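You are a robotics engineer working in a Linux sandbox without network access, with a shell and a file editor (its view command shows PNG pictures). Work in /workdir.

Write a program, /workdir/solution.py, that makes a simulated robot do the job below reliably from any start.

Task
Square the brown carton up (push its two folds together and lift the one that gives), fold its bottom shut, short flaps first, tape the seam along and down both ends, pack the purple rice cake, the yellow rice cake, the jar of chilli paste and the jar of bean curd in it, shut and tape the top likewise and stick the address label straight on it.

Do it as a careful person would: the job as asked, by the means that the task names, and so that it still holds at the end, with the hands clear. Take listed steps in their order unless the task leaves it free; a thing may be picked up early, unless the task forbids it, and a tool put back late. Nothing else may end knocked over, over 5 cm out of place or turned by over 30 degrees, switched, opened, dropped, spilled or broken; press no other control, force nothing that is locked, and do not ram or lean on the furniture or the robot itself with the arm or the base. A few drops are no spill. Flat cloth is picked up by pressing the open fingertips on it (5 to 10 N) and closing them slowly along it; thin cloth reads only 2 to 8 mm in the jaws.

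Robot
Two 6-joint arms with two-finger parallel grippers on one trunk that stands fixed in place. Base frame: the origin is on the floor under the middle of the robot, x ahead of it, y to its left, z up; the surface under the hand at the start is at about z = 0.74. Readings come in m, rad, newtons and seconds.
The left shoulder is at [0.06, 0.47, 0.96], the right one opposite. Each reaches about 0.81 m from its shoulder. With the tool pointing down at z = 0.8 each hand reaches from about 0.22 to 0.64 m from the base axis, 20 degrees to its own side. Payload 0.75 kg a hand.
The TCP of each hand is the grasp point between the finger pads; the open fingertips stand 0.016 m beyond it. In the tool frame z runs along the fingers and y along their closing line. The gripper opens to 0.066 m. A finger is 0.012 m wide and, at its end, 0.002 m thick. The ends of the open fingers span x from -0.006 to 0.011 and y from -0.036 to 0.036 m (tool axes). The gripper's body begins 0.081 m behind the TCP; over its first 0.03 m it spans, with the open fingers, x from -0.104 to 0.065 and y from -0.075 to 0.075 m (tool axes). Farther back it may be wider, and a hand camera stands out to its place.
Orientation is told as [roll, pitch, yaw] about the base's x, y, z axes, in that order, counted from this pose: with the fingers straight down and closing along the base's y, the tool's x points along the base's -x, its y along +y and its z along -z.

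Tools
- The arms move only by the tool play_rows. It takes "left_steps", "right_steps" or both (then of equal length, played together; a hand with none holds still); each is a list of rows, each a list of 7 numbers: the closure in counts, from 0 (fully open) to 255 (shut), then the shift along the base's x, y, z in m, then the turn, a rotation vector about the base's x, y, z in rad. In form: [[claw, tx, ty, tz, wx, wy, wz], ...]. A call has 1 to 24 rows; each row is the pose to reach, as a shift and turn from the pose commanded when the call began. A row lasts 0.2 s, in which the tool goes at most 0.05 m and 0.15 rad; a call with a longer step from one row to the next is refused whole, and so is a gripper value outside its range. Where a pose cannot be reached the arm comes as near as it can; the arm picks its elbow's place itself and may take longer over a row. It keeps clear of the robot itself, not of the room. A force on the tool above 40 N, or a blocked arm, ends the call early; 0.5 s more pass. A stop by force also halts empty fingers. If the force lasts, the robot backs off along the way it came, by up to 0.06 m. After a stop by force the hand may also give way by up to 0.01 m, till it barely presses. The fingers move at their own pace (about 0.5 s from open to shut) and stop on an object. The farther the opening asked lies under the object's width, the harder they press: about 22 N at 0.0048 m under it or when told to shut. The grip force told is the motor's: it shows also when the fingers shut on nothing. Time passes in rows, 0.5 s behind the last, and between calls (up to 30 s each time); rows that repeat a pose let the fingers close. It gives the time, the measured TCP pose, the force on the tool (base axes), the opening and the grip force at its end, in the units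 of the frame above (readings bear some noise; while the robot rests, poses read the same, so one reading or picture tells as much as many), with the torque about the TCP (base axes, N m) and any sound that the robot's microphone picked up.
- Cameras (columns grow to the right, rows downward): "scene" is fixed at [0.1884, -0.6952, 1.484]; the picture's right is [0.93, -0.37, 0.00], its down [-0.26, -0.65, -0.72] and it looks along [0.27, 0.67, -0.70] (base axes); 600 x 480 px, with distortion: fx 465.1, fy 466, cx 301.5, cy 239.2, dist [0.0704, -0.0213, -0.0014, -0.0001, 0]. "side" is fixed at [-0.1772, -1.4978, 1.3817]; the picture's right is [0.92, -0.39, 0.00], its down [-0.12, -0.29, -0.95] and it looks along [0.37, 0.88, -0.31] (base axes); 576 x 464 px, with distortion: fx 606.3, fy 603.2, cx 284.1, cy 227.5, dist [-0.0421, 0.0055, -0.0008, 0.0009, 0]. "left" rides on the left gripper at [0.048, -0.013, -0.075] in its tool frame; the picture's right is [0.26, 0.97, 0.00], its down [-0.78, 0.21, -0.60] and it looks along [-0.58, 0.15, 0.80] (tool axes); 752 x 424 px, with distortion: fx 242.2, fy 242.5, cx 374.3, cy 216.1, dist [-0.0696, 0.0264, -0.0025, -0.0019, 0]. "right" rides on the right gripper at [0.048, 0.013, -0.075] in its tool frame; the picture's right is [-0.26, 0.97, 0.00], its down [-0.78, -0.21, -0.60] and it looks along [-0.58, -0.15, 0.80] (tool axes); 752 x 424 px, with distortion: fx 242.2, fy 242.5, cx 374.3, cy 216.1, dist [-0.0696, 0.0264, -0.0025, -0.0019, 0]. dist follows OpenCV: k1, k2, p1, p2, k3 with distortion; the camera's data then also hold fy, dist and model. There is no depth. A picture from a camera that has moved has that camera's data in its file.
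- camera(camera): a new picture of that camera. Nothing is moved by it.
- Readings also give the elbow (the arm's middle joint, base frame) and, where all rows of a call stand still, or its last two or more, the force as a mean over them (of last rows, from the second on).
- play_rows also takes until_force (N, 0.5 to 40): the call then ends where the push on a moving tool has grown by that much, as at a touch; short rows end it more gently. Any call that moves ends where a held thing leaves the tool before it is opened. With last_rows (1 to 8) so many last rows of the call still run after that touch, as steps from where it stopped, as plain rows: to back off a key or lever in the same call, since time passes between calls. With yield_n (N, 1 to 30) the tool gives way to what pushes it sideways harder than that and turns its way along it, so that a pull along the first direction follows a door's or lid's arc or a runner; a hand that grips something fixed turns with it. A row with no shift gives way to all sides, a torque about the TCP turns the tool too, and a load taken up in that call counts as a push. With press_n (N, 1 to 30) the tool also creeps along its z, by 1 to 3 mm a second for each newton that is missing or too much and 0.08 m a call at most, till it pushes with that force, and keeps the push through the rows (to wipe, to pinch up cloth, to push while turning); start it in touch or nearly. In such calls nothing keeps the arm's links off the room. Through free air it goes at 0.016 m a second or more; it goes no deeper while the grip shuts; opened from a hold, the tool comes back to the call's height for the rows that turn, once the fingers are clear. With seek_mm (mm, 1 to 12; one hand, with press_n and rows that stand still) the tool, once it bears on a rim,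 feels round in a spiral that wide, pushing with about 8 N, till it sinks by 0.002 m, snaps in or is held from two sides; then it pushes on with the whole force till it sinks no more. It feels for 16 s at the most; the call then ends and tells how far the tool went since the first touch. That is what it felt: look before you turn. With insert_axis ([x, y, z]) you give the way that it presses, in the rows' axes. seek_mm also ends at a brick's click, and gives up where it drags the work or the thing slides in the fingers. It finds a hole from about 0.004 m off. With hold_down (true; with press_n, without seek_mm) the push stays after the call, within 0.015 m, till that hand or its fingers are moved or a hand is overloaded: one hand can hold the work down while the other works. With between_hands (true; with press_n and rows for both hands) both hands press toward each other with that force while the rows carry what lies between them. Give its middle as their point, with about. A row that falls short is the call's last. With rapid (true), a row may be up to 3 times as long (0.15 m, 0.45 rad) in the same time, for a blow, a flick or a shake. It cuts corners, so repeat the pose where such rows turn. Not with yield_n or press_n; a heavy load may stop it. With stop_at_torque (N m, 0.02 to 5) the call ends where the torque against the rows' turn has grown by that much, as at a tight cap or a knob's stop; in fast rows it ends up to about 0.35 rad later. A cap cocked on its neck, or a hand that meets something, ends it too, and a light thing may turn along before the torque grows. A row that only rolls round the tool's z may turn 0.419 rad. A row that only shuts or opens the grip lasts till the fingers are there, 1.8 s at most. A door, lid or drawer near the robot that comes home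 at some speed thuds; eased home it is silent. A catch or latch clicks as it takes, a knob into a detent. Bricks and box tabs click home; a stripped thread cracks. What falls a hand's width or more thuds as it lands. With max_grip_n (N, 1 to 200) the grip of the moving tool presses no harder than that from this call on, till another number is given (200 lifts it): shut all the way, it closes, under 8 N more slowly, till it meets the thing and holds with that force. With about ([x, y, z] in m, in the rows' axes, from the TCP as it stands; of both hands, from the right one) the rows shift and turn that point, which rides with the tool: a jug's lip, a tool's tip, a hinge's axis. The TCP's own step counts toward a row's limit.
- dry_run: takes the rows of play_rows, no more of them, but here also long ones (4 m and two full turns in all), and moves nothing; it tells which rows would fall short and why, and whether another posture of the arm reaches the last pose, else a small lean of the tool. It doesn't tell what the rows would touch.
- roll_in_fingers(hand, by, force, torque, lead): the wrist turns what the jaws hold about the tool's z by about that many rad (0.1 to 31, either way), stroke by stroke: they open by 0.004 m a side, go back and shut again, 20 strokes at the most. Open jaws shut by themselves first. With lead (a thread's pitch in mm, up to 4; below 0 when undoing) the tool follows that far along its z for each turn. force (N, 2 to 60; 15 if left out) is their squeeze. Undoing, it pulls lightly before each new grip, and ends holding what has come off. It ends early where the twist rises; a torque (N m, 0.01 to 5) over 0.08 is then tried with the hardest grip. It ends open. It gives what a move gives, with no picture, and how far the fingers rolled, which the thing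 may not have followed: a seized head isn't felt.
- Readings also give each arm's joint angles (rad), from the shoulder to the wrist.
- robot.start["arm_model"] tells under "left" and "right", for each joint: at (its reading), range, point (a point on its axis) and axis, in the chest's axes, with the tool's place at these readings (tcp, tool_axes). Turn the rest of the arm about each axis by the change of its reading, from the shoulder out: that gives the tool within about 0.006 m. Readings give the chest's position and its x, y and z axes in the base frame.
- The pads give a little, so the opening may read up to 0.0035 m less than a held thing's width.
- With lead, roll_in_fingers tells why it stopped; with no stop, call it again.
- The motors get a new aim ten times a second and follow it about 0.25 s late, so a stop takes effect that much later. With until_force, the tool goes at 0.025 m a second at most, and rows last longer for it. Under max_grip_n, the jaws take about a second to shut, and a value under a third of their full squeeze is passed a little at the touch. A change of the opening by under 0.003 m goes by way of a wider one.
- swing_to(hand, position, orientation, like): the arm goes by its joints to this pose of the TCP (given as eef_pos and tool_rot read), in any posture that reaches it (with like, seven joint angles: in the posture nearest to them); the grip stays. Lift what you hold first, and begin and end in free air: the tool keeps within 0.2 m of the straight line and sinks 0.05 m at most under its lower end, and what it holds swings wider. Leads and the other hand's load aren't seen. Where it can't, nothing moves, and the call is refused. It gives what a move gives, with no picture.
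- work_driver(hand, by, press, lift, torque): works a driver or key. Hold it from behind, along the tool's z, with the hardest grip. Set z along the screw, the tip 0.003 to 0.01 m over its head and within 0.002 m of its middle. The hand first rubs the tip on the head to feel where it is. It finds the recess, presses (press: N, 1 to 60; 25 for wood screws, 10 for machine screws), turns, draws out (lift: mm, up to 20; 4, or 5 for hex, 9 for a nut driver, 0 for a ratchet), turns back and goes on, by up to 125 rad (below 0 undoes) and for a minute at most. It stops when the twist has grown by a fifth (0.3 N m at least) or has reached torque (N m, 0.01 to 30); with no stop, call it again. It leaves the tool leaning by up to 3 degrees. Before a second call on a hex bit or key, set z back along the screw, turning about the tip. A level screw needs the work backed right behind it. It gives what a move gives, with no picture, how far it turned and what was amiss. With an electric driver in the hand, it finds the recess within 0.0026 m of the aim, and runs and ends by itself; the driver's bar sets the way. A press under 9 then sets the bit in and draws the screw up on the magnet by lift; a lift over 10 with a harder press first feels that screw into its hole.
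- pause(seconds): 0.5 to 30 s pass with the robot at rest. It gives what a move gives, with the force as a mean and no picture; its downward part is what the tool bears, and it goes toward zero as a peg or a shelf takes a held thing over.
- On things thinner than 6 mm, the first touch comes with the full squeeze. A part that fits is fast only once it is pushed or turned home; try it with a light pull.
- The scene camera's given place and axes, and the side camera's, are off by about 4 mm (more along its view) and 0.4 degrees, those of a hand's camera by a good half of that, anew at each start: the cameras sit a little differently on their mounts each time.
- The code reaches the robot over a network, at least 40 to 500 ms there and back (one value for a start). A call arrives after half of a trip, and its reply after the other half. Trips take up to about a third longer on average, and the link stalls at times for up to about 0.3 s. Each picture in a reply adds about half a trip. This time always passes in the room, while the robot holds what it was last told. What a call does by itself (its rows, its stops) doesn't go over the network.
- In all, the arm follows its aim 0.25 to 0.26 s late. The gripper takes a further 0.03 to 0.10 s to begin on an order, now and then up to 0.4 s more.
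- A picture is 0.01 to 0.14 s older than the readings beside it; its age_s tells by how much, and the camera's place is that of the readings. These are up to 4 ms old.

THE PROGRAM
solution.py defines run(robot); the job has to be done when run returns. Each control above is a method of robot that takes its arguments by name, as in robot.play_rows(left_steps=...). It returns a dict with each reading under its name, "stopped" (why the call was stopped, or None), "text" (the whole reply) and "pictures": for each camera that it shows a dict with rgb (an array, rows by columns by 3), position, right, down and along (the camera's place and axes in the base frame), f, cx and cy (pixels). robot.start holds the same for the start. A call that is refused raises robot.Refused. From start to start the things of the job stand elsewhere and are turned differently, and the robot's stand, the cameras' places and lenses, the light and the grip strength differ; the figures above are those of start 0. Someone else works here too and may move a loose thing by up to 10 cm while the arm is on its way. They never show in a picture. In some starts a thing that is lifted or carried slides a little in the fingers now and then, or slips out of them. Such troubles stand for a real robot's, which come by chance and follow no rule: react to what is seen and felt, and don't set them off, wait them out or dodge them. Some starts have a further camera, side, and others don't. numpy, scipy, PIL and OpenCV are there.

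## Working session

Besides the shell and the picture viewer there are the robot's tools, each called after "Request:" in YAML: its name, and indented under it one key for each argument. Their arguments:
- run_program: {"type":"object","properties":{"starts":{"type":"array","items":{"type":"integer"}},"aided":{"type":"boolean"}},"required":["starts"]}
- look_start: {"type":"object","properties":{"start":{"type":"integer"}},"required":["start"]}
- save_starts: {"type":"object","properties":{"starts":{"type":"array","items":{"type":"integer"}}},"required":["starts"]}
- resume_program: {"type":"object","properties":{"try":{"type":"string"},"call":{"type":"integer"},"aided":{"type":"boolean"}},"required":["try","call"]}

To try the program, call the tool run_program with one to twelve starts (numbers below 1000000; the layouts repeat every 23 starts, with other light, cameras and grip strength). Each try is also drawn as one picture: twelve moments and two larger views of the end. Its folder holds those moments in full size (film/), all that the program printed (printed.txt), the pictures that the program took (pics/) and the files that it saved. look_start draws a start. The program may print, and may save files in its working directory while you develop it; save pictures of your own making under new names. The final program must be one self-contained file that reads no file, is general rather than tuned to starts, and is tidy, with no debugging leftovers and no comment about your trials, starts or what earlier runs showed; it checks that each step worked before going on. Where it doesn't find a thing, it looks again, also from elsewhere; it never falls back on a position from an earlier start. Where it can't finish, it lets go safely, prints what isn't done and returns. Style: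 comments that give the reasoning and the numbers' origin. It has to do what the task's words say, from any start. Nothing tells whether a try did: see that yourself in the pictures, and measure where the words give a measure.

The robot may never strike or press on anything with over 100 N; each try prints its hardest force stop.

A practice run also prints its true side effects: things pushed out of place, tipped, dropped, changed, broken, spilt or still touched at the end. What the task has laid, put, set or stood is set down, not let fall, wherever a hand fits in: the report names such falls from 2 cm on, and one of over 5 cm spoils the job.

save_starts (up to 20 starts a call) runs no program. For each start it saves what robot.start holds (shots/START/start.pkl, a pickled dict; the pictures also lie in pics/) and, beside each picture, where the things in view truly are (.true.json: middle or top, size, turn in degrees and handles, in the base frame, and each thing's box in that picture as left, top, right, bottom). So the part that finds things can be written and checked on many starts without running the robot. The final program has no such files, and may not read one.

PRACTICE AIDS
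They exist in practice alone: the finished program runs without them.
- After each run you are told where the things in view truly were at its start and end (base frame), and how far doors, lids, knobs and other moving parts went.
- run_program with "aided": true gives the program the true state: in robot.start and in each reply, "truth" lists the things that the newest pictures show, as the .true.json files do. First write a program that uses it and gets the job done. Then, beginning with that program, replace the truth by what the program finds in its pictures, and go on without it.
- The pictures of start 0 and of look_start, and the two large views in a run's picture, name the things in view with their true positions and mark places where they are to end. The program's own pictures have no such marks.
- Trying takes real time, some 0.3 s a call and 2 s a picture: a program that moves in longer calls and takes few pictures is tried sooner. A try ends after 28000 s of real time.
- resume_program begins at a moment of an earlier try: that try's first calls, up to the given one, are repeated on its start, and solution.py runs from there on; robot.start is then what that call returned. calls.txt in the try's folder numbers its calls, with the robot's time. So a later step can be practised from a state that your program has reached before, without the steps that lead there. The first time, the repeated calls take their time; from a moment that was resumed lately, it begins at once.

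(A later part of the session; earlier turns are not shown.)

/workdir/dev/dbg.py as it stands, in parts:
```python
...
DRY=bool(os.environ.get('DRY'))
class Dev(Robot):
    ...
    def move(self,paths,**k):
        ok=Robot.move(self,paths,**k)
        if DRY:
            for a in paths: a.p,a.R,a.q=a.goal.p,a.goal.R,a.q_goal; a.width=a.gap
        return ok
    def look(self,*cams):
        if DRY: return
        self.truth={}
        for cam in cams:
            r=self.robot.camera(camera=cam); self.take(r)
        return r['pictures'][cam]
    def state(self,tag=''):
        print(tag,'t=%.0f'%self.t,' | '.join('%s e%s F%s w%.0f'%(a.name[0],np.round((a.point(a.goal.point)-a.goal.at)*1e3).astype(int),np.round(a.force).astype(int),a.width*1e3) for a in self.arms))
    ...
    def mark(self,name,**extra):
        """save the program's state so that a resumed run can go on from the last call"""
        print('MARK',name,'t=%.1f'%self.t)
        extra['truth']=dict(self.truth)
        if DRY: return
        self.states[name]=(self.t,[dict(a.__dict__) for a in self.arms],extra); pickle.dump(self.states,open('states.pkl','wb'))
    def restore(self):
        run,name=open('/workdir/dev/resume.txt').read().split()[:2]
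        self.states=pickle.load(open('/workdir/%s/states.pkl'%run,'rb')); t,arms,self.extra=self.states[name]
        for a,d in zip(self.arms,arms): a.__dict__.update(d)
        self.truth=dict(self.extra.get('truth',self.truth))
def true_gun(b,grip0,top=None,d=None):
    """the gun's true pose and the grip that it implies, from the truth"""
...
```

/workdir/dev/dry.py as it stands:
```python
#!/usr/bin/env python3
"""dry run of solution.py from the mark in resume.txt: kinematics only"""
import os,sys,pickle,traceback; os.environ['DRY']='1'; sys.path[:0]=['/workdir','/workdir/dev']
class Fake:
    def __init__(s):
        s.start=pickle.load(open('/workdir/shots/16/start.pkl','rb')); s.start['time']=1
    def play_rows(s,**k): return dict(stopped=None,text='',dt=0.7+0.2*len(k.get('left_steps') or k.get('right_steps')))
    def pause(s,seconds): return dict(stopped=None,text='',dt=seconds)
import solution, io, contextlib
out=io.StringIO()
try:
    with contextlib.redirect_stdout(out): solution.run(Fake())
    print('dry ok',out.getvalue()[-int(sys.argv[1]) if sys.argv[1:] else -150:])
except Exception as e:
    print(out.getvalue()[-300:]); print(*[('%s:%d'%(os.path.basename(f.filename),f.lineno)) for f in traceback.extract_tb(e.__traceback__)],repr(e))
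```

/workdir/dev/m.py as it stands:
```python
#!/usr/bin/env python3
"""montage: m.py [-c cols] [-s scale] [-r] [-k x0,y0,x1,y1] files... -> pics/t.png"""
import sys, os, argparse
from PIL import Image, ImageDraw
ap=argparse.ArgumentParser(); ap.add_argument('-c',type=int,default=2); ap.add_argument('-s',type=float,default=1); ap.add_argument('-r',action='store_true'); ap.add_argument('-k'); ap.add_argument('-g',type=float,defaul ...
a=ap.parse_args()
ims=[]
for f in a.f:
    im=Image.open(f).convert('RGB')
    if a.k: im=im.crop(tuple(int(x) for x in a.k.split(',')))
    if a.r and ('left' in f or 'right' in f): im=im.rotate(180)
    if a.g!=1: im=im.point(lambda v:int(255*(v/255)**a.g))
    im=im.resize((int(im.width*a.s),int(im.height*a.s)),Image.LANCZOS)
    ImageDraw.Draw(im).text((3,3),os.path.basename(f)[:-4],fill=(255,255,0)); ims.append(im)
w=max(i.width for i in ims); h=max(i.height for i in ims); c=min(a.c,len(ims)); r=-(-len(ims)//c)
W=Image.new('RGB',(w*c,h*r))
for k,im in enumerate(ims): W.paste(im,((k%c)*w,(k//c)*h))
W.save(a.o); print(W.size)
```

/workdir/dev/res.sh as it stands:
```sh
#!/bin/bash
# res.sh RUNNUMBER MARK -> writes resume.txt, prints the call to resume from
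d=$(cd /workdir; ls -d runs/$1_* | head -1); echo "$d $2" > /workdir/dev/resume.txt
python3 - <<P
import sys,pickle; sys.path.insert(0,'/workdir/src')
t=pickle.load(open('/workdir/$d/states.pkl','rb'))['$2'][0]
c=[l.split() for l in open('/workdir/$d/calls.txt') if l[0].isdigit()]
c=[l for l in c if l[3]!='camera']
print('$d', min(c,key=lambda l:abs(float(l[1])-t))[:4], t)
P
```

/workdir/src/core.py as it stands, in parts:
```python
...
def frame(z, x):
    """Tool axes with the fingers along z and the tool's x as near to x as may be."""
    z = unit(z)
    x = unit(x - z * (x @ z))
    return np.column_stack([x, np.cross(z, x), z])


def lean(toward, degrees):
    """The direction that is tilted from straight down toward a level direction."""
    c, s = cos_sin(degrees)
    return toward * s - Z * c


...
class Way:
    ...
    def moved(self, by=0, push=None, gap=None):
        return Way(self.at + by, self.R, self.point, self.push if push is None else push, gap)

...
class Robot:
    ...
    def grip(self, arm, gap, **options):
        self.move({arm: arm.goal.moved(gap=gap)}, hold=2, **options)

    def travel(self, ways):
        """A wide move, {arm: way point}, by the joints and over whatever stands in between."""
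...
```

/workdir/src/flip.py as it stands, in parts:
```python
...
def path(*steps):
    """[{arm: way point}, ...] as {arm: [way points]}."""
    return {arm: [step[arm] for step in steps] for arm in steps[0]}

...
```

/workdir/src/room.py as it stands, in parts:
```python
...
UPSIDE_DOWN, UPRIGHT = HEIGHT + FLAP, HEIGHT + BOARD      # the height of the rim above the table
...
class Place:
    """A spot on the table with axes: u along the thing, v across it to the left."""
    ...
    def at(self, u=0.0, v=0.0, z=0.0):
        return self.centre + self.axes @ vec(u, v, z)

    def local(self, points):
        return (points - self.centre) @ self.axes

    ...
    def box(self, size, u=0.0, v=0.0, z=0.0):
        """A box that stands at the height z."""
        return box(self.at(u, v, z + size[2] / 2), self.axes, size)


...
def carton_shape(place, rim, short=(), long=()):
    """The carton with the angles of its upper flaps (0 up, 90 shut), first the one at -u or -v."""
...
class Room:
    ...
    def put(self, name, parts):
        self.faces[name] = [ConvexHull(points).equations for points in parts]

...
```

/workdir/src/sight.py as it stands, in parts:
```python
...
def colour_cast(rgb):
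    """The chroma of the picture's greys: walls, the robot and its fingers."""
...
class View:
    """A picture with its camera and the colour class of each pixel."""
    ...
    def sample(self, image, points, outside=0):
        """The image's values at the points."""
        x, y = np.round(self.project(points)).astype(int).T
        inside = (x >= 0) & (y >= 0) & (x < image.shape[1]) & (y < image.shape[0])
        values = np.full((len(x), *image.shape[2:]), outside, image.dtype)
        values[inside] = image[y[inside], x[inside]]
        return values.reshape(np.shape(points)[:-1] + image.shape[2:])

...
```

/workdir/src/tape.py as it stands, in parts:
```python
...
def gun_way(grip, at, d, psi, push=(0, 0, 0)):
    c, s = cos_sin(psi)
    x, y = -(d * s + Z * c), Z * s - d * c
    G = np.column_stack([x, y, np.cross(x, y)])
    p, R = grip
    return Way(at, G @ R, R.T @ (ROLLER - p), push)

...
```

View /workdir/pics/t.png

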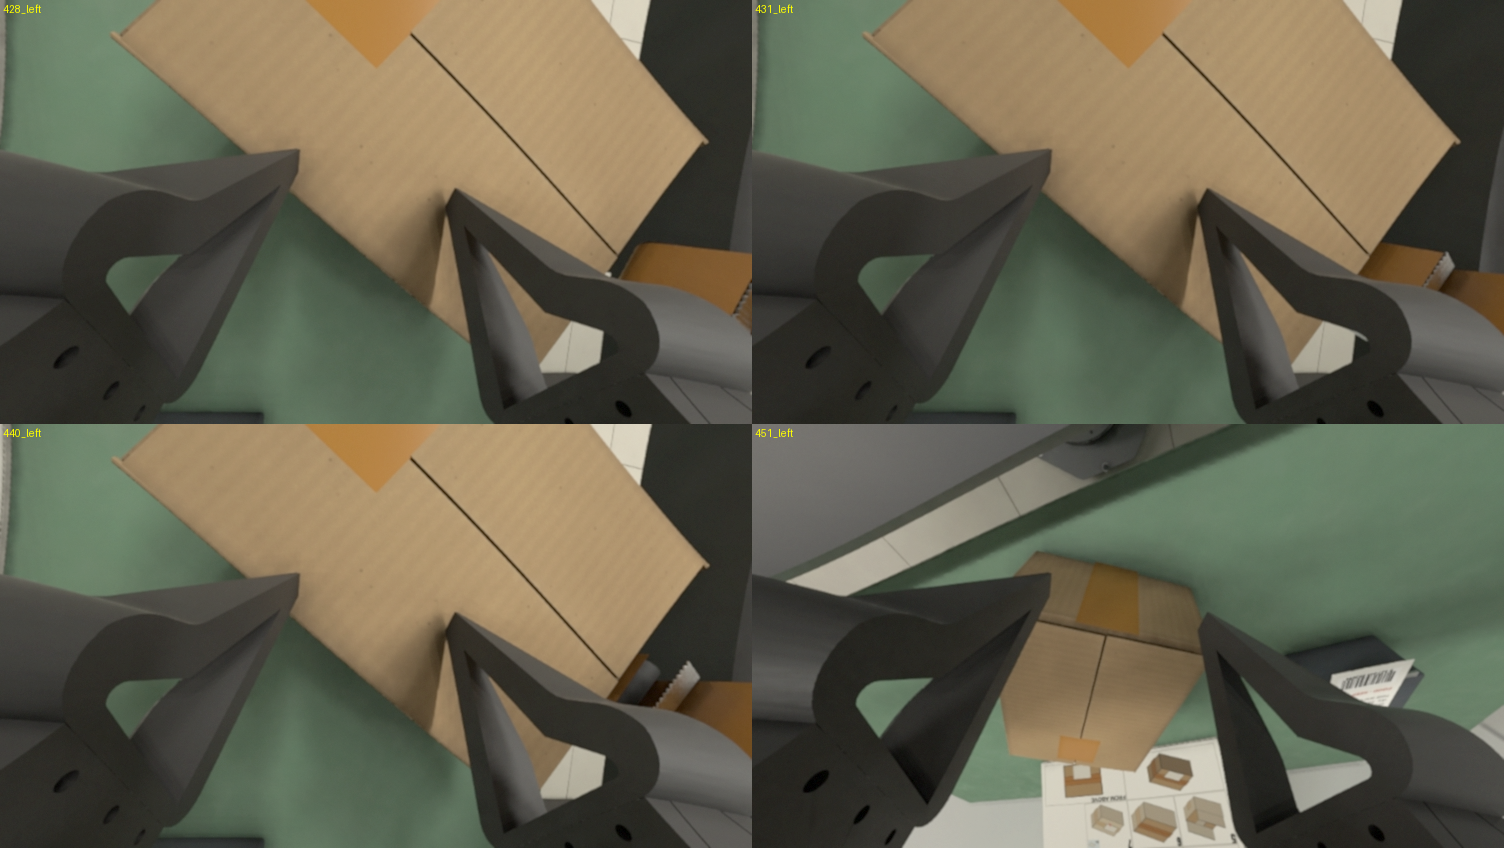

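```bash
cd /workdir && cat > solution.py <<'E'
import sys; sys.path.insert(0,'/workdir/dev')
from dbg import *
from over import *
def run(robot):
    b=Dev(robot); L,Rr=b.arms; room=b.room; P=b.extra['P']; grip=b.extra['grip']; P=Place(0.3937,-0.021,-33.9); u,v=P.u,P.v
    room.put('carton',carton_shape(P,UPRIGHT))
    top=P.at(z=UPRIGHT+0.001); d=-u
    def cover():
        pic=b.look('scene')
        if DRY: return
        V=View(pic,colour_cast(pic['rgb'])); xs=np.arange(-0.115,0.12,0.005)
        c=V.sample(V.colour,np.array([top+d*x+v*0.008 for x in xs])); print(''.join('#' if k==ORANGE else '.' if k==BROWN else '?' for k in c),end=' ')
    def rep(tag): b.look('side'); g=true_gun(b,grip,top,d); cover(); print(tag,Rr.force.round()); return g
    def W(x,z,psi,Fd=0,Fz=0,y=0): return gun_way(grip,top+d*x+Z*z+v*y,d,psi,d*Fd-Z*Fz)
    b.move({Rr:[W(0.135,0.03,50),W(0.1,0.04,45)]}); b.go({L:[L.goal.moved(Z*0.03,push=Z*0),L.goal.moved(Z*0.06+v*0.12,push=Z*0)]})
    b.go({Rr:W(-0.06,0.03,30,y=-0.024)},within=0.002); grip=rep('above')
    for x in np.arange(-0.06,0.115,0.012):
        y=np.interp(x,[-0.06,0.012],[-0.022,0]); F=np.interp(x,[0.024,0.11],[9,1])
        b.move({Rr:W(x,0.013,30,1,F,y)},step=0.006); rep('F%.1f'%F)
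    b.go({Rr:W(0.1,0.05,30)}); b.go({Rr:W(0.1,0.1,25).moved(-v*0.25)}); cover()
E
python3 dev/dry.py 100
```

```text
dry ok -5.]
F5.7 [ 0. -7. -5.]
F4.5 [ 0. -7. -5.]
F3.4 [ 0. -7. -5.]
F2.3 [ 0. -7. -5.]
F1.2 [ 0. -7. -5.]
```

Request:
resume_program:
  try: "062_start16"
  call: 366
  aided: true

```text
start 16: the program ran to its end; ended at 622 s after 55 calls; force stops 0; side effects: pc gun is still touched; picture: runs/064_start16/film.png
truly, at the start (base frame, m): brown carton middle [0.41, -0.015, 0.742], turned -90.0 degrees; purple rice cake middle [0.335, 0.185, 0.758], turned -87.0 degrees; brown carton inside top [0.36, -0.015, 0.828], turned -90.0 degrees; yellow rice cake middle [0.302, 0.298, 0.758], turned -35.0 degrees; jar of chilli paste middle [0.42, 0.278, 0.769], turned 174.0 degrees; jar of bean curd middle [0.616, 0.156, 0.769], turned 180.0 degrees; address label middle [0.515, 0.285, 0.815], turned -90.0 degrees; brown carton left bottom flap middle [0.315, 0.02, 0.749], turned to 0.0 degrees (shut 90.0, open 0.0); brown carton front bottom flap middle [0.311, -0.015, 0.742], turned to 0.0 degrees (shut 90.0, open 0.0); brown carton left wall middle [0.41, 0.02, 0.749], turned to 2.0 degrees (shut 90.0, open 0.0); brown carton back bottom flap middle [0.311, -0.185, 0.752], turned to 0.0 degrees (shut 90.0, open 0.0); brown carton back wall middle [0.41, -0.185, 0.752], turned to 178.0 degrees (shut 90.0, open 0.0); brown carton left top flap middle [0.505, 0.02, 0.749], turned to 0.0 degrees (shut 90.0, open 0.0); brown carton front top flap middle [0.509, -0.015, 0.742], turned to 0.0 degrees (shut 90.0, open 0.0); brown carton right bottom flap middle [0.315, -0.22, 0.745], turned to -0.0 degrees (shut 90.0, open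 0.0); brown carton right wall middle [0.41, -0.22, 0.745], turned to 2.0 degrees (shut 90.0, open 0.0)
truly, at the end (base frame, m): brown carton middle [0.344, -0.092, 0.797], turned 146.0 degrees; address label middle [0.515, 0.285, 0.815], turned -90.0 degrees; red tape gun middle [0.161, -0.168, 1.108], turned -32.0 degrees; brown carton back top flap middle [0.417, 0.016, 0.853], turned to 90.1 degrees (shut 90.0, open 0.0); brown carton back wall middle [0.441, 0.052, 0.797], turned to 90.3 degrees (shut 90.0, open 0.0); label feeder middle [0.541, 0.285, 0.777], turned -90.0 degrees; brown carton left top flap middle [0.458, -0.064, 0.849], turned to 89.9 degrees (shut 90.0, open 0.0); brown carton right top flap middle [0.327, 0.024, 0.849], turned to 89.9 degrees (shut 90.0, open 0.0); brown carton front top flap middle [0.368, -0.057, 0.853], turned to 90.1 degrees (shut 90.0, open 0.0); brown carton left wall middle [0.493, -0.088, 0.797], turned to 89.7 degrees (shut 90.0, open 0.0); brown carton right wall middle [0.292, 0.048, 0.797], turned to 89.7 degrees (shut 90.0, open 0.0); leaflet middle [0.789, -0.1, 0.873], turned -90.0 degrees
truly, parts that move: brown carton left bottom flap turns from 90 (shut) to 0 (open) degrees: 0 at the start, 0 to 0 on the way, 0 at the end; brown carton front bottom flap turns from 90 (shut) to 0 (open) degrees: 0 at the start, 0 to 90 on the way, 90 at the end; brown carton left wall turns from 90 (shut) to 0 (open) degrees: 2 at the start, 2 to 89.7 on the way, 89.7 at the end; brown carton back bottom flap turns from 90 (shut) to 0 (open) degrees: 0 at the start, 0 to 0 on the way, 0 at the end; brown carton back wall turns from 90 (shut) to 0 (open) degrees: 178 at the start, 90.3 to 178 on the way, 90.3 at the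 end; brown carton left top flap turns from 90 (shut) to 0 (open) degrees: 0 at the start, 0 to 89.9 on the way, 89.9 at the end; brown carton front top flap turns from 90 (shut) to 0 (open) degrees: 0 at the start, 0 to 90.2 on the way, 90.1 at the end; brown carton right bottom flap turns from 90 (shut) to 0 (open) degrees: -0 at the start, -0 to -0 on the way, -0 at the end
gun: phi 53 roller [-0.059  0.024  0.031] psi 31 tilt 89 ..#############...............................? above [ 2.  3. -3.]
gun: phi 53 roller [-0.052  0.025  0.011] psi 30 tilt 90 ..##################..........................? F9.0 [1. 1. 6.]
gun: phi 53 roller [-0.044  0.021  0.01 ] psi 29 tilt 90 ..##################..........................? F9.0 [-0. -4.  2.]
gun: phi 53 roller [-0.033  0.019  0.01 ] psi 29 tilt 90 ..###################.........................? F9.0 [-0. -4.  2.]
gun: phi 53 roller [-0.019  0.015  0.01 ] psi 29 tilt 90 ..###################.........................? F9.0 [-2. -4.  2.]
gun: phi 53 roller [-0.006  0.011  0.01 ] psi 29 tilt 90 ..#############..#######......................? F9.0 [ 0. -4.  2.]
gun: phi 53 roller [0.007 0.008 0.011] psi 29 tilt 90 ..#############....########...................? F9.0 [-0. -4.  1.]
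gun: phi 53 roller [0.018 0.004 0.011] psi 29 tilt 90 ..#############....##########.................? F9.0 [-1. -4.  0.]
gun: phi 52 roller [0.03  0.005 0.011] psi 29 tilt 90 ..#############....############...............? F9.0 [-0. -4.  1.]
gun: phi 53 roller [0.047 0.004 0.011] psi 29 tilt 90 ..#############....################...........? F7.9 [ 0. -1. -0.]
gun: phi 53 roller [0.055 0.005 0.011] psi 29 tilt 90 ..#############....############.####..........? F6.8 [ 0. -4. -1.]
gun: phi 53 roller [0.069 0.005 0.011] psi 29 tilt 90 ..#############....###############.####.......? F5.7 [-1. -4. -2.]
gun: phi 53 roller [0.079 0.004 0.011] psi 29 tilt 90 ..#############....################..####.....? F4.5 [-0. -4. -4.]
gun: phi 53 roller [0.094 0.002 0.012] psi 29 tilt 90 ..#############....####################...#...? F3.4 [ 0. -1. -3.]
gun: phi 53 roller [0.105 0.003 0.013] psi 29 tilt 90 ..#############....######################..###? F2.3 [ 0. -5. -6.]
gun: phi 53 roller [0.117 0.002 0.016] psi 29 tilt 91 ..#############....#########################.#. F1.2 [-0. -4. -6.]
..#############....################...........?
```

```bash
cd /workdir
dev/res.sh 062 sealed; cat > solution.py <<'E'
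import sys; sys.path.insert(0,'/workdir/dev')
from dbg import *
from over import *
def run(robot):
    b=Dev(robot); L,Rr=b.arms; room=b.room; P=Place(0.3937,-0.021,-33.9); u,v=P.u,P.v
    room.put('carton',carton_shape(P,UPRIGHT)); room.put('feeder',[Place(0.541,0.285,0).box((0.12,0.11,0.075))]); room.put('gun',[Place(0.43,-0.42,10).box((0.31,0.125,0.058))])
    def rep(tag,*cams):
        b.look(*cams); t=b.truth.get('address label'); print(t and {k:t[k] for k in t if k not in('name','box')},end=' '); b.state(tag)
    F=Place(0.515,0.285,0); h=F.u
    def pinch(at,h,pitch,gap=None): return Way(at,frame(lean(h,90-pitch),-np.cross(Z,h)),gap=gap)
    edge=F.at(-0.057,0,0.075); w=pinch(edge+h*0.004+Z*0.002,h,30,0.03)
    b.travel({L:w.moved(-h*0.05+Z*0.01,gap=0.03),Rr:Way(vec(0.42,-0.12,1.05),DOWN,gap=0.0)}); b.go({L:w.moved(-h*0.035)},within=0.002); rep('before','left','side','scene')
    b.go({L:w},within=0.002); rep('at','left','side')
    b.grip(L,0.0); rep('shut','left','side')
    b.move({L:w.moved(Z*0.02-h*0.005)},step=0.008); rep('up','left','side')
    b.move({L:w.moved(Z*0.05-h*0.02)},step=0.008); rep('up','left','side')
    b.move({L:w.moved(Z*0.12-h*0.04)},step=0.012); rep('up','left','side','scene')
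    b.mark('label',P=P)
E
python3 dev/dry.py 100
```

```text
runs/062_start16 ['395', '633.7', 's', 'play_rows'] 633.7
dry ok z': [0.814, 0.816]} up t=19 l e[0 0 0] F[ 0 -1 -1] w0 | r e[0 0 0] F[ 0  1 -1] w0
MARK label t=18.6
```

Request:
resume_program:
  try: "062_start16"
  call: 395
  aided: true

```text
start 16: the program ran to its end; ended at 656 s after 26 calls; force stops 0; side effects: pc label is still touched; picture: runs/065_start16/film.png
truly, at the start (base frame, m): brown carton middle [0.41, -0.015, 0.742], turned -90.0 degrees; purple rice cake middle [0.335, 0.185, 0.758], turned -87.0 degrees; brown carton inside top [0.36, -0.015, 0.828], turned -90.0 degrees; yellow rice cake middle [0.302, 0.298, 0.758], turned -35.0 degrees; jar of chilli paste middle [0.42, 0.278, 0.769], turned 174.0 degrees; jar of bean curd middle [0.616, 0.156, 0.769], turned 180.0 degrees; address label middle [0.515, 0.285, 0.815], turned -90.0 degrees; brown carton left bottom flap middle [0.315, 0.02, 0.749], turned to 0.0 degrees (shut 90.0, open 0.0); brown carton front bottom flap middle [0.311, -0.015, 0.742], turned to 0.0 degrees (shut 90.0, open 0.0); brown carton left wall middle [0.41, 0.02, 0.749], turned to 2.0 degrees (shut 90.0, open 0.0); brown carton back bottom flap middle [0.311, -0.185, 0.752], turned to 0.0 degrees (shut 90.0, open 0.0); brown carton back wall middle [0.41, -0.185, 0.752], turned to 178.0 degrees (shut 90.0, open 0.0); brown carton left top flap middle [0.505, 0.02, 0.749], turned to 0.0 degrees (shut 90.0, open 0.0); brown carton front top flap middle [0.509, -0.015, 0.742], turned to 0.0 degrees (shut 90.0, open 0.0); brown carton right bottom flap middle [0.315, -0.22, 0.745], turned to -0.0 degrees (shut 90.0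, open 0.0); brown carton right wall middle [0.41, -0.22, 0.745], turned to 2.0 degrees (shut 90.0, open 0.0)
truly, at the end (base frame, m): brown carton middle [0.344, -0.093, 0.797], turned 146.0 degrees; purple rice cake middle [0.41, 0.009, 0.765], turned 60.0 degrees; address label middle [0.461, 0.289, 0.905], turned -91.0 degrees; label feeder middle [0.541, 0.285, 0.777], turned -90.0 degrees; brown carton left top flap middle [0.458, -0.065, 0.849], turned to 89.7 degrees (shut 90.0, open 0.0); brown carton front top flap middle [0.369, -0.057, 0.853], turned to 89.8 degrees (shut 90.0, open 0.0); brown carton back top flap middle [0.417, 0.016, 0.853], turned to 89.9 degrees (shut 90.0, open 0.0); brown carton right top flap middle [0.328, 0.024, 0.849], turned to 89.7 degrees (shut 90.0, open 0.0); brown carton left wall middle [0.494, -0.089, 0.797], turned to 89.7 degrees (shut 90.0, open 0.0); brown carton back wall middle [0.441, 0.052, 0.797], turned to 90.3 degrees (shut 90.0, open 0.0); brown carton right wall middle [0.292, 0.048, 0.797], turned to 89.7 degrees (shut 90.0, open 0.0); brown carton front bottom flap middle [0.369, -0.057, 0.742], turned to 90.0 degrees (shut 90.0, open 0.0); red tape gun middle [0.429, -0.412, 0.769], turned 11.0 degrees; leaflet middle [0.789, -0.1, 0.873], turned -90.0 degrees
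truly, parts that move: brown carton left bottom flap turns from 90 (shut) to 0 (open) degrees: 0 at the start, 0 to 0 on the way, 0 at the end; brown carton front bottom flap turns from 90 (shut) to 0 (open) degrees: 0 at the start, 0 to 90 on the way, 90 at the end; brown carton left wall turns from 90 (shut) to 0 (open) degrees: 2 at the start, 2 to 89.7 on the way, 89.7 at the end; brown carton back bottom flap turns from 90 (shut) to 0 (open) degrees: 0 at the start, 0 to 0 on the way, 0 at the end; brown carton back wall turns from 90 (shut) to 0 (open) degrees: 178 at the start, 90.3 to 178 on the way, 90.3 at the end; brown carton left top flap turns from 90 (shut) to 0 (open) degrees: 0 at the start, 0 to 89.7 on the way, 89.7 at the end; brown carton front top flap turns from 90 (shut) to 0 (open) degrees: 0 at the start, 0 to 90 on the way, 89.8 at the end; brown carton right bottom flap turns from 90 (shut) to 0 (open) degrees: -0 at the start, -0 to -0 on the way, -0 at the end
{'centre': [0.515, 0.285, 0.815], 'size': [0.076, 0.114, 0.0], 'yaw': -90.0, 'tilt': 0, 'foot_top_z': [0.814, 0.816]} before t=645 l e[ 0  0 -1] F[-1  0 -2] w30 | r e[-1  3 -1] F[-2 -3 -1] w0
{'centre': [0.515, 0.285, 0.815], 'size': [0.076, 0.114, 0.0], 'yaw': -90.0, 'tilt': 0, 'foot_top_z': [0.814, 0.816]} at t=649 l e[-1 -3  0] F[0 0 0] w30 | r e[-1  3 -1] F[-3 -3 -2] w0
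{'centre': [0.517, 0.285, 0.824], 'size': [0.076, 0.114, 0.0], 'yaw': -90.0, 'tilt': 0, 'foot_top_z': [0.815, 0.833]} shut t=650 l e[ 1 -4  8] F[-8  3 10] w0 | r e[-2  3 -1] F[-2 -3 -1] w0
{'centre': [0.508, 0.289, 0.829], 'size': [0.076, 0.114, 0.0], 'yaw': -90.0, 'tilt': 12, 'foot_top_z': [0.815, 0.844]} up t=652 l e[-2  0 -1] F[ 1 -1 -3] w0 | r e[-2  3 -1] F[-3 -2 -2] w0
{'centre': [0.49, 0.289, 0.843], 'size': [0.076, 0.114, 0.0], 'yaw': -90.0, 'tilt': 31, 'foot_top_z': [0.815, 0.872]} up t=654 l e[-1 -1 -3] F[ 1 -1 -3] w0 | r e[-2  3 -1] F[-2 -2 -1] w0
{'centre': [0.461, 0.289, 0.905], 'size': [0.076, 0.114, 0.0], 'yaw': -91.0, 'tilt': 43, 'foot_top_z': [0.868, 0.942]} up t=656 l e[-2 -1 -1] F[ 0  0 -2] w0 | r e[-2  4 -1] F[-1 -2 -1] w0
MARK label t=655.9
```

```bash
cd /workdir && python3 - <<'E'
import glob,cv2,numpy as np
fs=sorted(glob.glob('runs/065*/pics/*.png')); fs=[f for f in fs if '/000' not in f]
S=[cv2.imread(f)[120:270,170:370] for f in fs if 'side' in f]; Lf=[cv2.imread(f) for f in fs if 'left' in f]
a=np.hstack([cv2.resize(s,(300,225),interpolation=cv2.INTER_CUBIC) for s in S])
b=np.vstack([np.hstack([cv2.resize(l,(600,338)) for l in Lf[k:k+3]]) for k in (0,3)])
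cv2.imwrite('pics/t.png',(255*(np.vstack([a,b])/255)**0.75).astype(np.uint8))
E
```

```text
(no output)
```

View /workdir/pics/t.png

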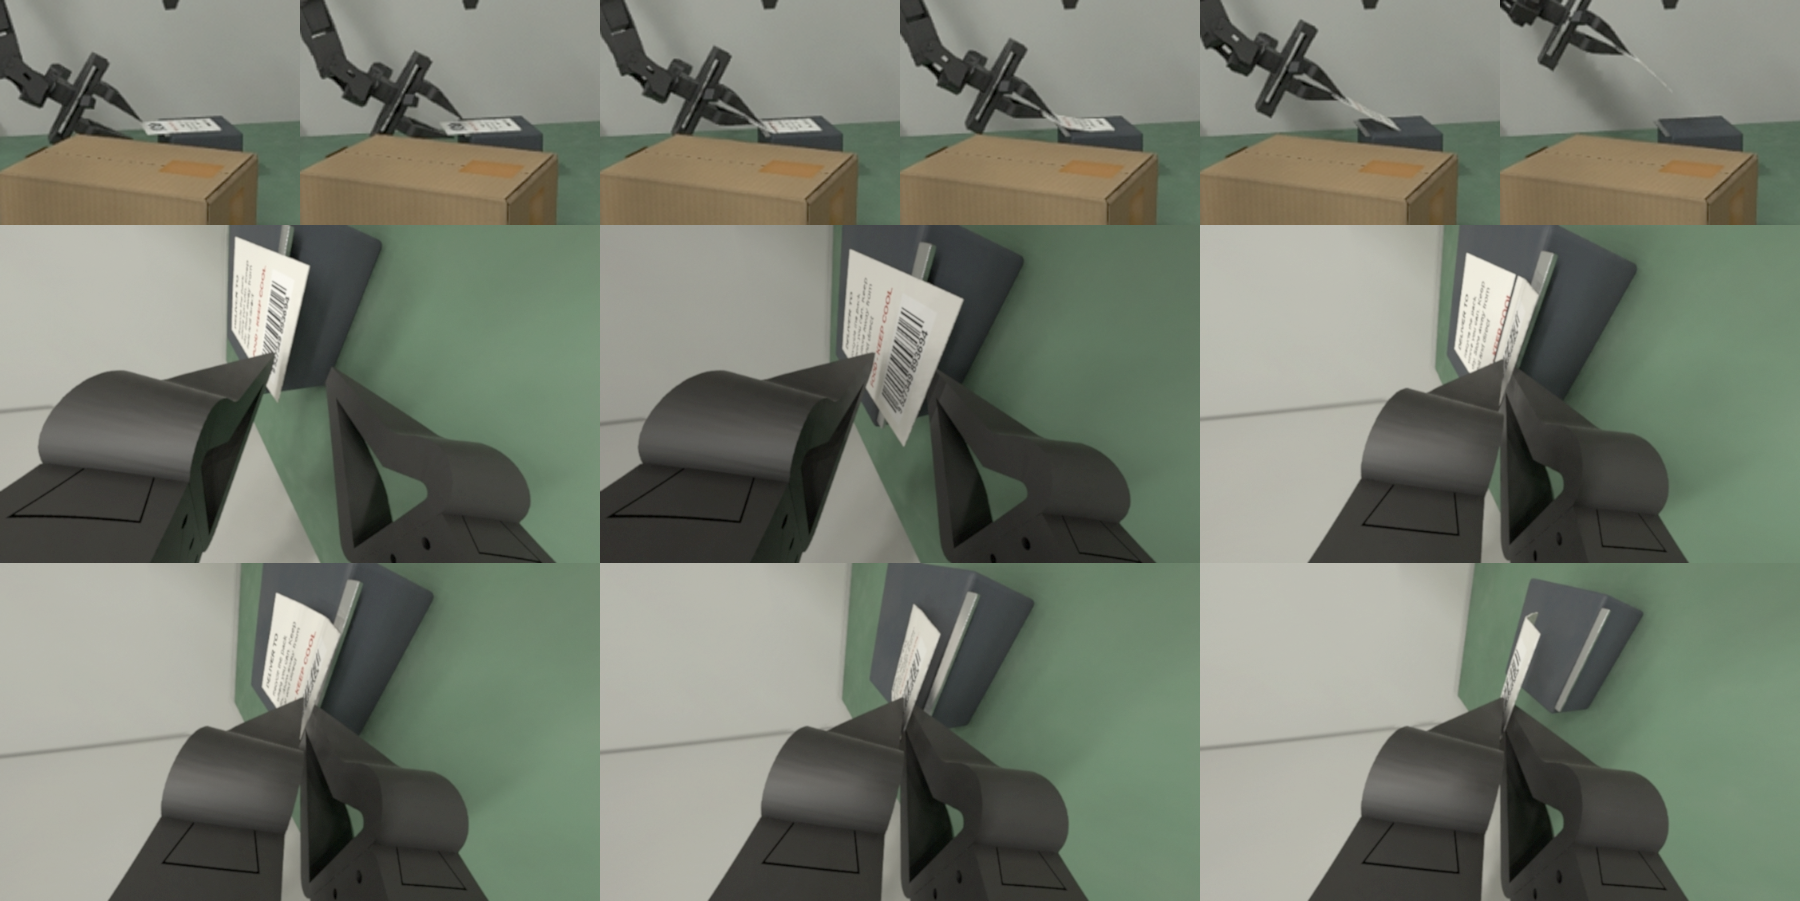

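```bash
cd /workdir; dev/res.sh 065 label; cat > solution.py <<'E'
import sys; sys.path.insert(0,'/workdir/dev')
from dbg import *
from over import *
def run(robot):
    b=Dev(robot); L,Rr=b.arms; room=b.room; P=Place(0.3937,-0.021,-33.9); u,v=P.u,P.v
    room.put('carton',carton_shape(P,UPRIGHT)); room.put('feeder',[Place(0.541,0.285,0).box((0.12,0.11,0.075))]); room.put('gun',[Place(0.43,-0.42,10).box((0.31,0.125,0.058))])
    def rep(tag,*cams):
        b.look(*cams); t=b.truth.get('address label'); print(t and (P.local(vec(*t['centre'])),t['yaw'],t['tilt'],t['foot_top_z']),end=' '); b.state(tag)
    def pinch(x,z,pitch=30,gap=None): return Way(P.at(x,0.041,UPRIGHT+0.001+z),frame(lean(u,90-pitch),-v),gap=gap)
    def press(x,y,z,F=0): return Way(P.at(x,0.041+y,UPRIGHT+0.001+z),frame(lean(v,25),Z),(0.008,0,0.016),-Z*F,0.03)
    b.go({L:L.goal.moved(Z*0.06)}); b.travel({L:pinch(-0.023,0.1),Rr:press(0.04,-0.03,0.09)}); b.go({L:pinch(-0.023,0.085)},within=0.002); rep('above','left','right','side','scene')
    b.go({L:[pinch(-0.023,0.072),pinch(-0.032,0.058)]},step=0.006); rep('touch','side')
    b.go({L:[pinch(-0.042,0.04),pinch(-0.048,0.018)]},step=0.006); rep('down','side','right')
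    b.go({Rr:[press(0.04,0,0.05),press(0.038,0,0.01)]}); b.move({Rr:press(0.038,0,0,8)},step=0.005,hold=2); rep('pressed','side')
    b.move({Rr:press(0.015,0,0,8)},step=0.008); rep('wiped','side')
    b.grip(L,0.015); rep('open','side','left')
    b.move({L:pinch(-0.085,0.025)},step=0.006); rep('back','side','left')
    b.go({L:pinch(-0.12,0.09)}); b.move({Rr:press(-0.035,0,0,8)},step=0.008); rep('wiped','side')
    b.go({Rr:[press(-0.035,0,0.03),press(-0.035,-0.03,0.09)]}); rep('done','right','side','scene')
    b.mark('labelled',P=P)
E
python3 dev/dry.py 100
```

```text
runs/065_start16 ['418', '655.9', 's', 'play_rows'] 655.9
] F[ 0  0 -2] w0 | r e[0 0 0] F[-1 -2 -1] w30
(array([-0.117,  0.295,  0.165]), -91.0, 43, [0.868, 0.942]) open t=18 l e[0 0 0] F[ 0  0 -2] w15 | r e[0 0 0] F[-1 -2 -1] w30
(array([-0.117,  0.295,  0.165]), -91.0, 43, [0.868, 0.942]) back t=20 l e[0 0 0] F[ 0  0 -2] w15 | r e[0 0 0] F[-1 -2 -1] w30

dry.py:12 solution.py:18 dbg.py:25 core.py:239 core.py:208 Failed('the right hand cannot reach [0.409 0.001 0.867]')
```

```bash
cd /workdir && sed -i 's/frame(lean(v,25),Z),(0.008/frame(lean(v,36),Z),(0.008/' solution.py; python3 dev/dry.py 100
```

```text
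] F[ 0  0 -2] w0 | r e[0 0 0] F[-1 -2 -1] w30
(array([-0.117,  0.295,  0.165]), -91.0, 43, [0.868, 0.942]) open t=18 l e[0 0 0] F[ 0  0 -2] w15 | r e[0 0 0] F[-1 -2 -1] w30
(array([-0.117,  0.295,  0.165]), -91.0, 43, [0.868, 0.942]) back t=20 l e[0 0 0] F[ 0  0 -2] w15 | r e[0 0 0] F[-1 -2 -1] w30

dry.py:12 solution.py:18 dbg.py:25 core.py:239 core.py:208 Failed('the right hand cannot reach [0.396 0.007 0.864]')
```

```bash
cd /workdir && sed -i 's/frame(lean(v,36),Z),(0.008/frame(lean(v,15),-v),(0.006/' solution.py; python3 dev/dry.py 100
```

```text
dry ok 868, 0.942]) done t=23 l e[0 0 0] F[ 0  0 -2] w15 | r e[0 0 0] F[-1 -2 -1] w30
MARK labelled t=22.7
```

Request:
resume_program:
  try: "065_start16"
  call: 418
  aided: true

```text
start 16: the program ran to its end; ended at 679 s after 31 calls; force stops 0; side effects: none; picture: runs/066_start16/film.png
truly, at the start (base frame, m): brown carton middle [0.41, -0.015, 0.742], turned -90.0 degrees; purple rice cake middle [0.335, 0.185, 0.758], turned -87.0 degrees; brown carton inside top [0.36, -0.015, 0.828], turned -90.0 degrees; yellow rice cake middle [0.302, 0.298, 0.758], turned -35.0 degrees; jar of chilli paste middle [0.42, 0.278, 0.769], turned 174.0 degrees; jar of bean curd middle [0.616, 0.156, 0.769], turned 180.0 degrees; address label middle [0.515, 0.285, 0.815], turned -90.0 degrees; brown carton left bottom flap middle [0.315, 0.02, 0.749], turned to 0.0 degrees (shut 90.0, open 0.0); brown carton front bottom flap middle [0.311, -0.015, 0.742], turned to 0.0 degrees (shut 90.0, open 0.0); brown carton left wall middle [0.41, 0.02, 0.749], turned to 2.0 degrees (shut 90.0, open 0.0); brown carton back bottom flap middle [0.311, -0.185, 0.752], turned to 0.0 degrees (shut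 90.0, open 0.0); brown carton back wall middle [0.41, -0.185, 0.752], turned to 178.0 degrees (shut 90.0, open 0.0); brown carton left top flap middle [0.505, 0.02, 0.749], turned to 0.0 degrees (shut 90.0, open 0.0); brown carton front top flap middle [0.509, -0.015, 0.742], turned to 0.0 degrees (shut 90.0, open 0.0); brown carton right bottom flap middle [0.315, -0.22, 0.745], turned to -0.0 degrees (shut 90.0, open 0.0); brown carton right wall middle [0.41, -0.22, 0.745], turned to 2.0 degrees (shut 90.0, open 0.0)
truly, at the end (base frame, m): brown carton middle [0.332, -0.084, 0.797], turned 148.0 degrees; purple rice cake middle [0.394, 0.019, 0.765], turned 61.0 degrees; address label middle [0.406, 0.032, 0.856], turned -122.0 degrees; brown carton back top flap middle [0.402, 0.026, 0.853], turned to 90.0 degrees (shut 90.0, open 0.0); brown carton right top flap middle [0.312, 0.032, 0.849], turned to 89.7 degrees (shut 90.0, open 0.0); brown carton front top flap middle [0.355, -0.048, 0.853], turned to 89.7 degrees (shut 90.0, open 0.0); brown carton left top flap middle [0.445, -0.053, 0.849], turned to 89.7 degrees (shut 90.0, open 0.0); brown carton right wall middle [0.276, 0.055, 0.797], turned to 89.7 degrees (shut 90.0, open 0.0); brown carton back wall middle [0.425, 0.063, 0.797], turned to 90.3 degrees (shut 90.0, open 0.0); brown carton left wall middle [0.481, -0.076, 0.797], turned to 89.7 degrees (shut 90.0, open 0.0); brown carton left bottom flap middle [0.445, -0.053, 0.745], turned to 89.7 degrees (shut 90.0, open 0.0); label feeder middle [0.541, 0.285, 0.777], turned -90.0 degrees; leaflet middle [0.789, -0.1, 0.873], turned -90.0 degrees
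truly, parts that move: brown carton left bottom flap turns from 90 (shut) to 0 (open) degrees: 0 at the start, 0 to 89.7 on the way, 89.7 at the end; brown carton front bottom flap turns from 90 (shut) to 0 (open) degrees: 0 at the start, 0 to 90 on the way, 90 at the end; brown carton left wall turns from 90 (shut) to 0 (open) degrees: 2 at the start, 2 to 89.7 on the way, 89.7 at the end; brown carton back bottom flap turns from 90 (shut) to 0 (open) degrees: 0 at the start, 0 to 0 on the way, 0 at the end; brown carton back wall turns from 90 (shut) to 0 (open) degrees: 178 at the start, 90.3 to 178 on the way, 90.3 at the end; brown carton left top flap turns from 90 (shut) to 0 (open) degrees: 0 at the start, 0 to 89.7 on the way, 89.7 at the end; brown carton front top flap turns from 90 (shut) to 0 (open) degrees: 0 at the start, 0 to 89.8 on the way, 89.7 at the end; brown carton right bottom flap turns from 90 (shut) to 0 (open) degrees: -0 at the start, -0 to -0 on the way, -0 at the end
(array([0.018, 0.048, 0.17 ]), -124.0, 43, [0.873, 0.947]) above t=661 l e[ 1 -1 -1] F[ 0  1 -1] w0 | r e[-3  3 -3] F[0 0 1] w30
(array([0.011, 0.049, 0.148]), -124.0, 38, [0.855, 0.921]) touch t=664 l e[0 1 0] F[1 1 0] w0 | r e[-4  3 -4] F[-1  0  2] w30
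(array([0.003, 0.05 , 0.128]), -124.0, 9, [0.855, 0.881]) down t=666 l e[1 2 0] F[0 0 1] w0 | r e[-4  3 -4] F[ 0 -1  2] w30
(array([0.002, 0.051, 0.128]), -124.0, 9, [0.855, 0.88]) pressed t=669 l e[ 1  2 -2] F[ 2 -2  0] w0 | r e[-2  3  3] F[-3 -7 15] w29
(array([0.003, 0.05 , 0.127]), -124.0, 8, [0.855, 0.88]) wiped t=670 l e[ 1  2 -2] F[1 0 0] w0 | r e[ 16 -10   3] F[ 6  0 10] w29
(array([0.001, 0.05 , 0.123]), -124.0, 0, [0.855, 0.871]) open t=672 l e[-1  2 -2] F[0 1 0] w15 | r e[15 -9  3] F[6 0 9] w29
(array([0.   , 0.051, 0.117]), -124.0, 0, [0.855, 0.86]) back t=674 l e[ 3  1 -1] F[ 1 -2 -2] w15 | r e[ 15 -10   3] F[5 0 8] w29
(array([-0.019,  0.051,  0.116]), -122.0, 0, [0.855, 0.858]) wiped t=677 l e[ 0  2 -2] F[ 1 -2 -1] w15 | r e[ 23 -15   3] F[ 5 -3  9] w29
(array([-0.019,  0.051,  0.116]), -122.0, 0, [0.855, 0.857]) done t=679 l e[1 2 1] F[ 1 -2 -1] w15 | r e[-1  1 -5] F[4 4 0] w30
MARK labelled t=679.1
```

```bash
cd /workdir && dev/m.py -g 0.75 -c 3 -s 0.8 $(ls runs/066*/pics/*.png | sort -V | grep -v /000 | grep -v side | sed -n '1,4p;7,8p')
```

```text
(1803, 768)
```

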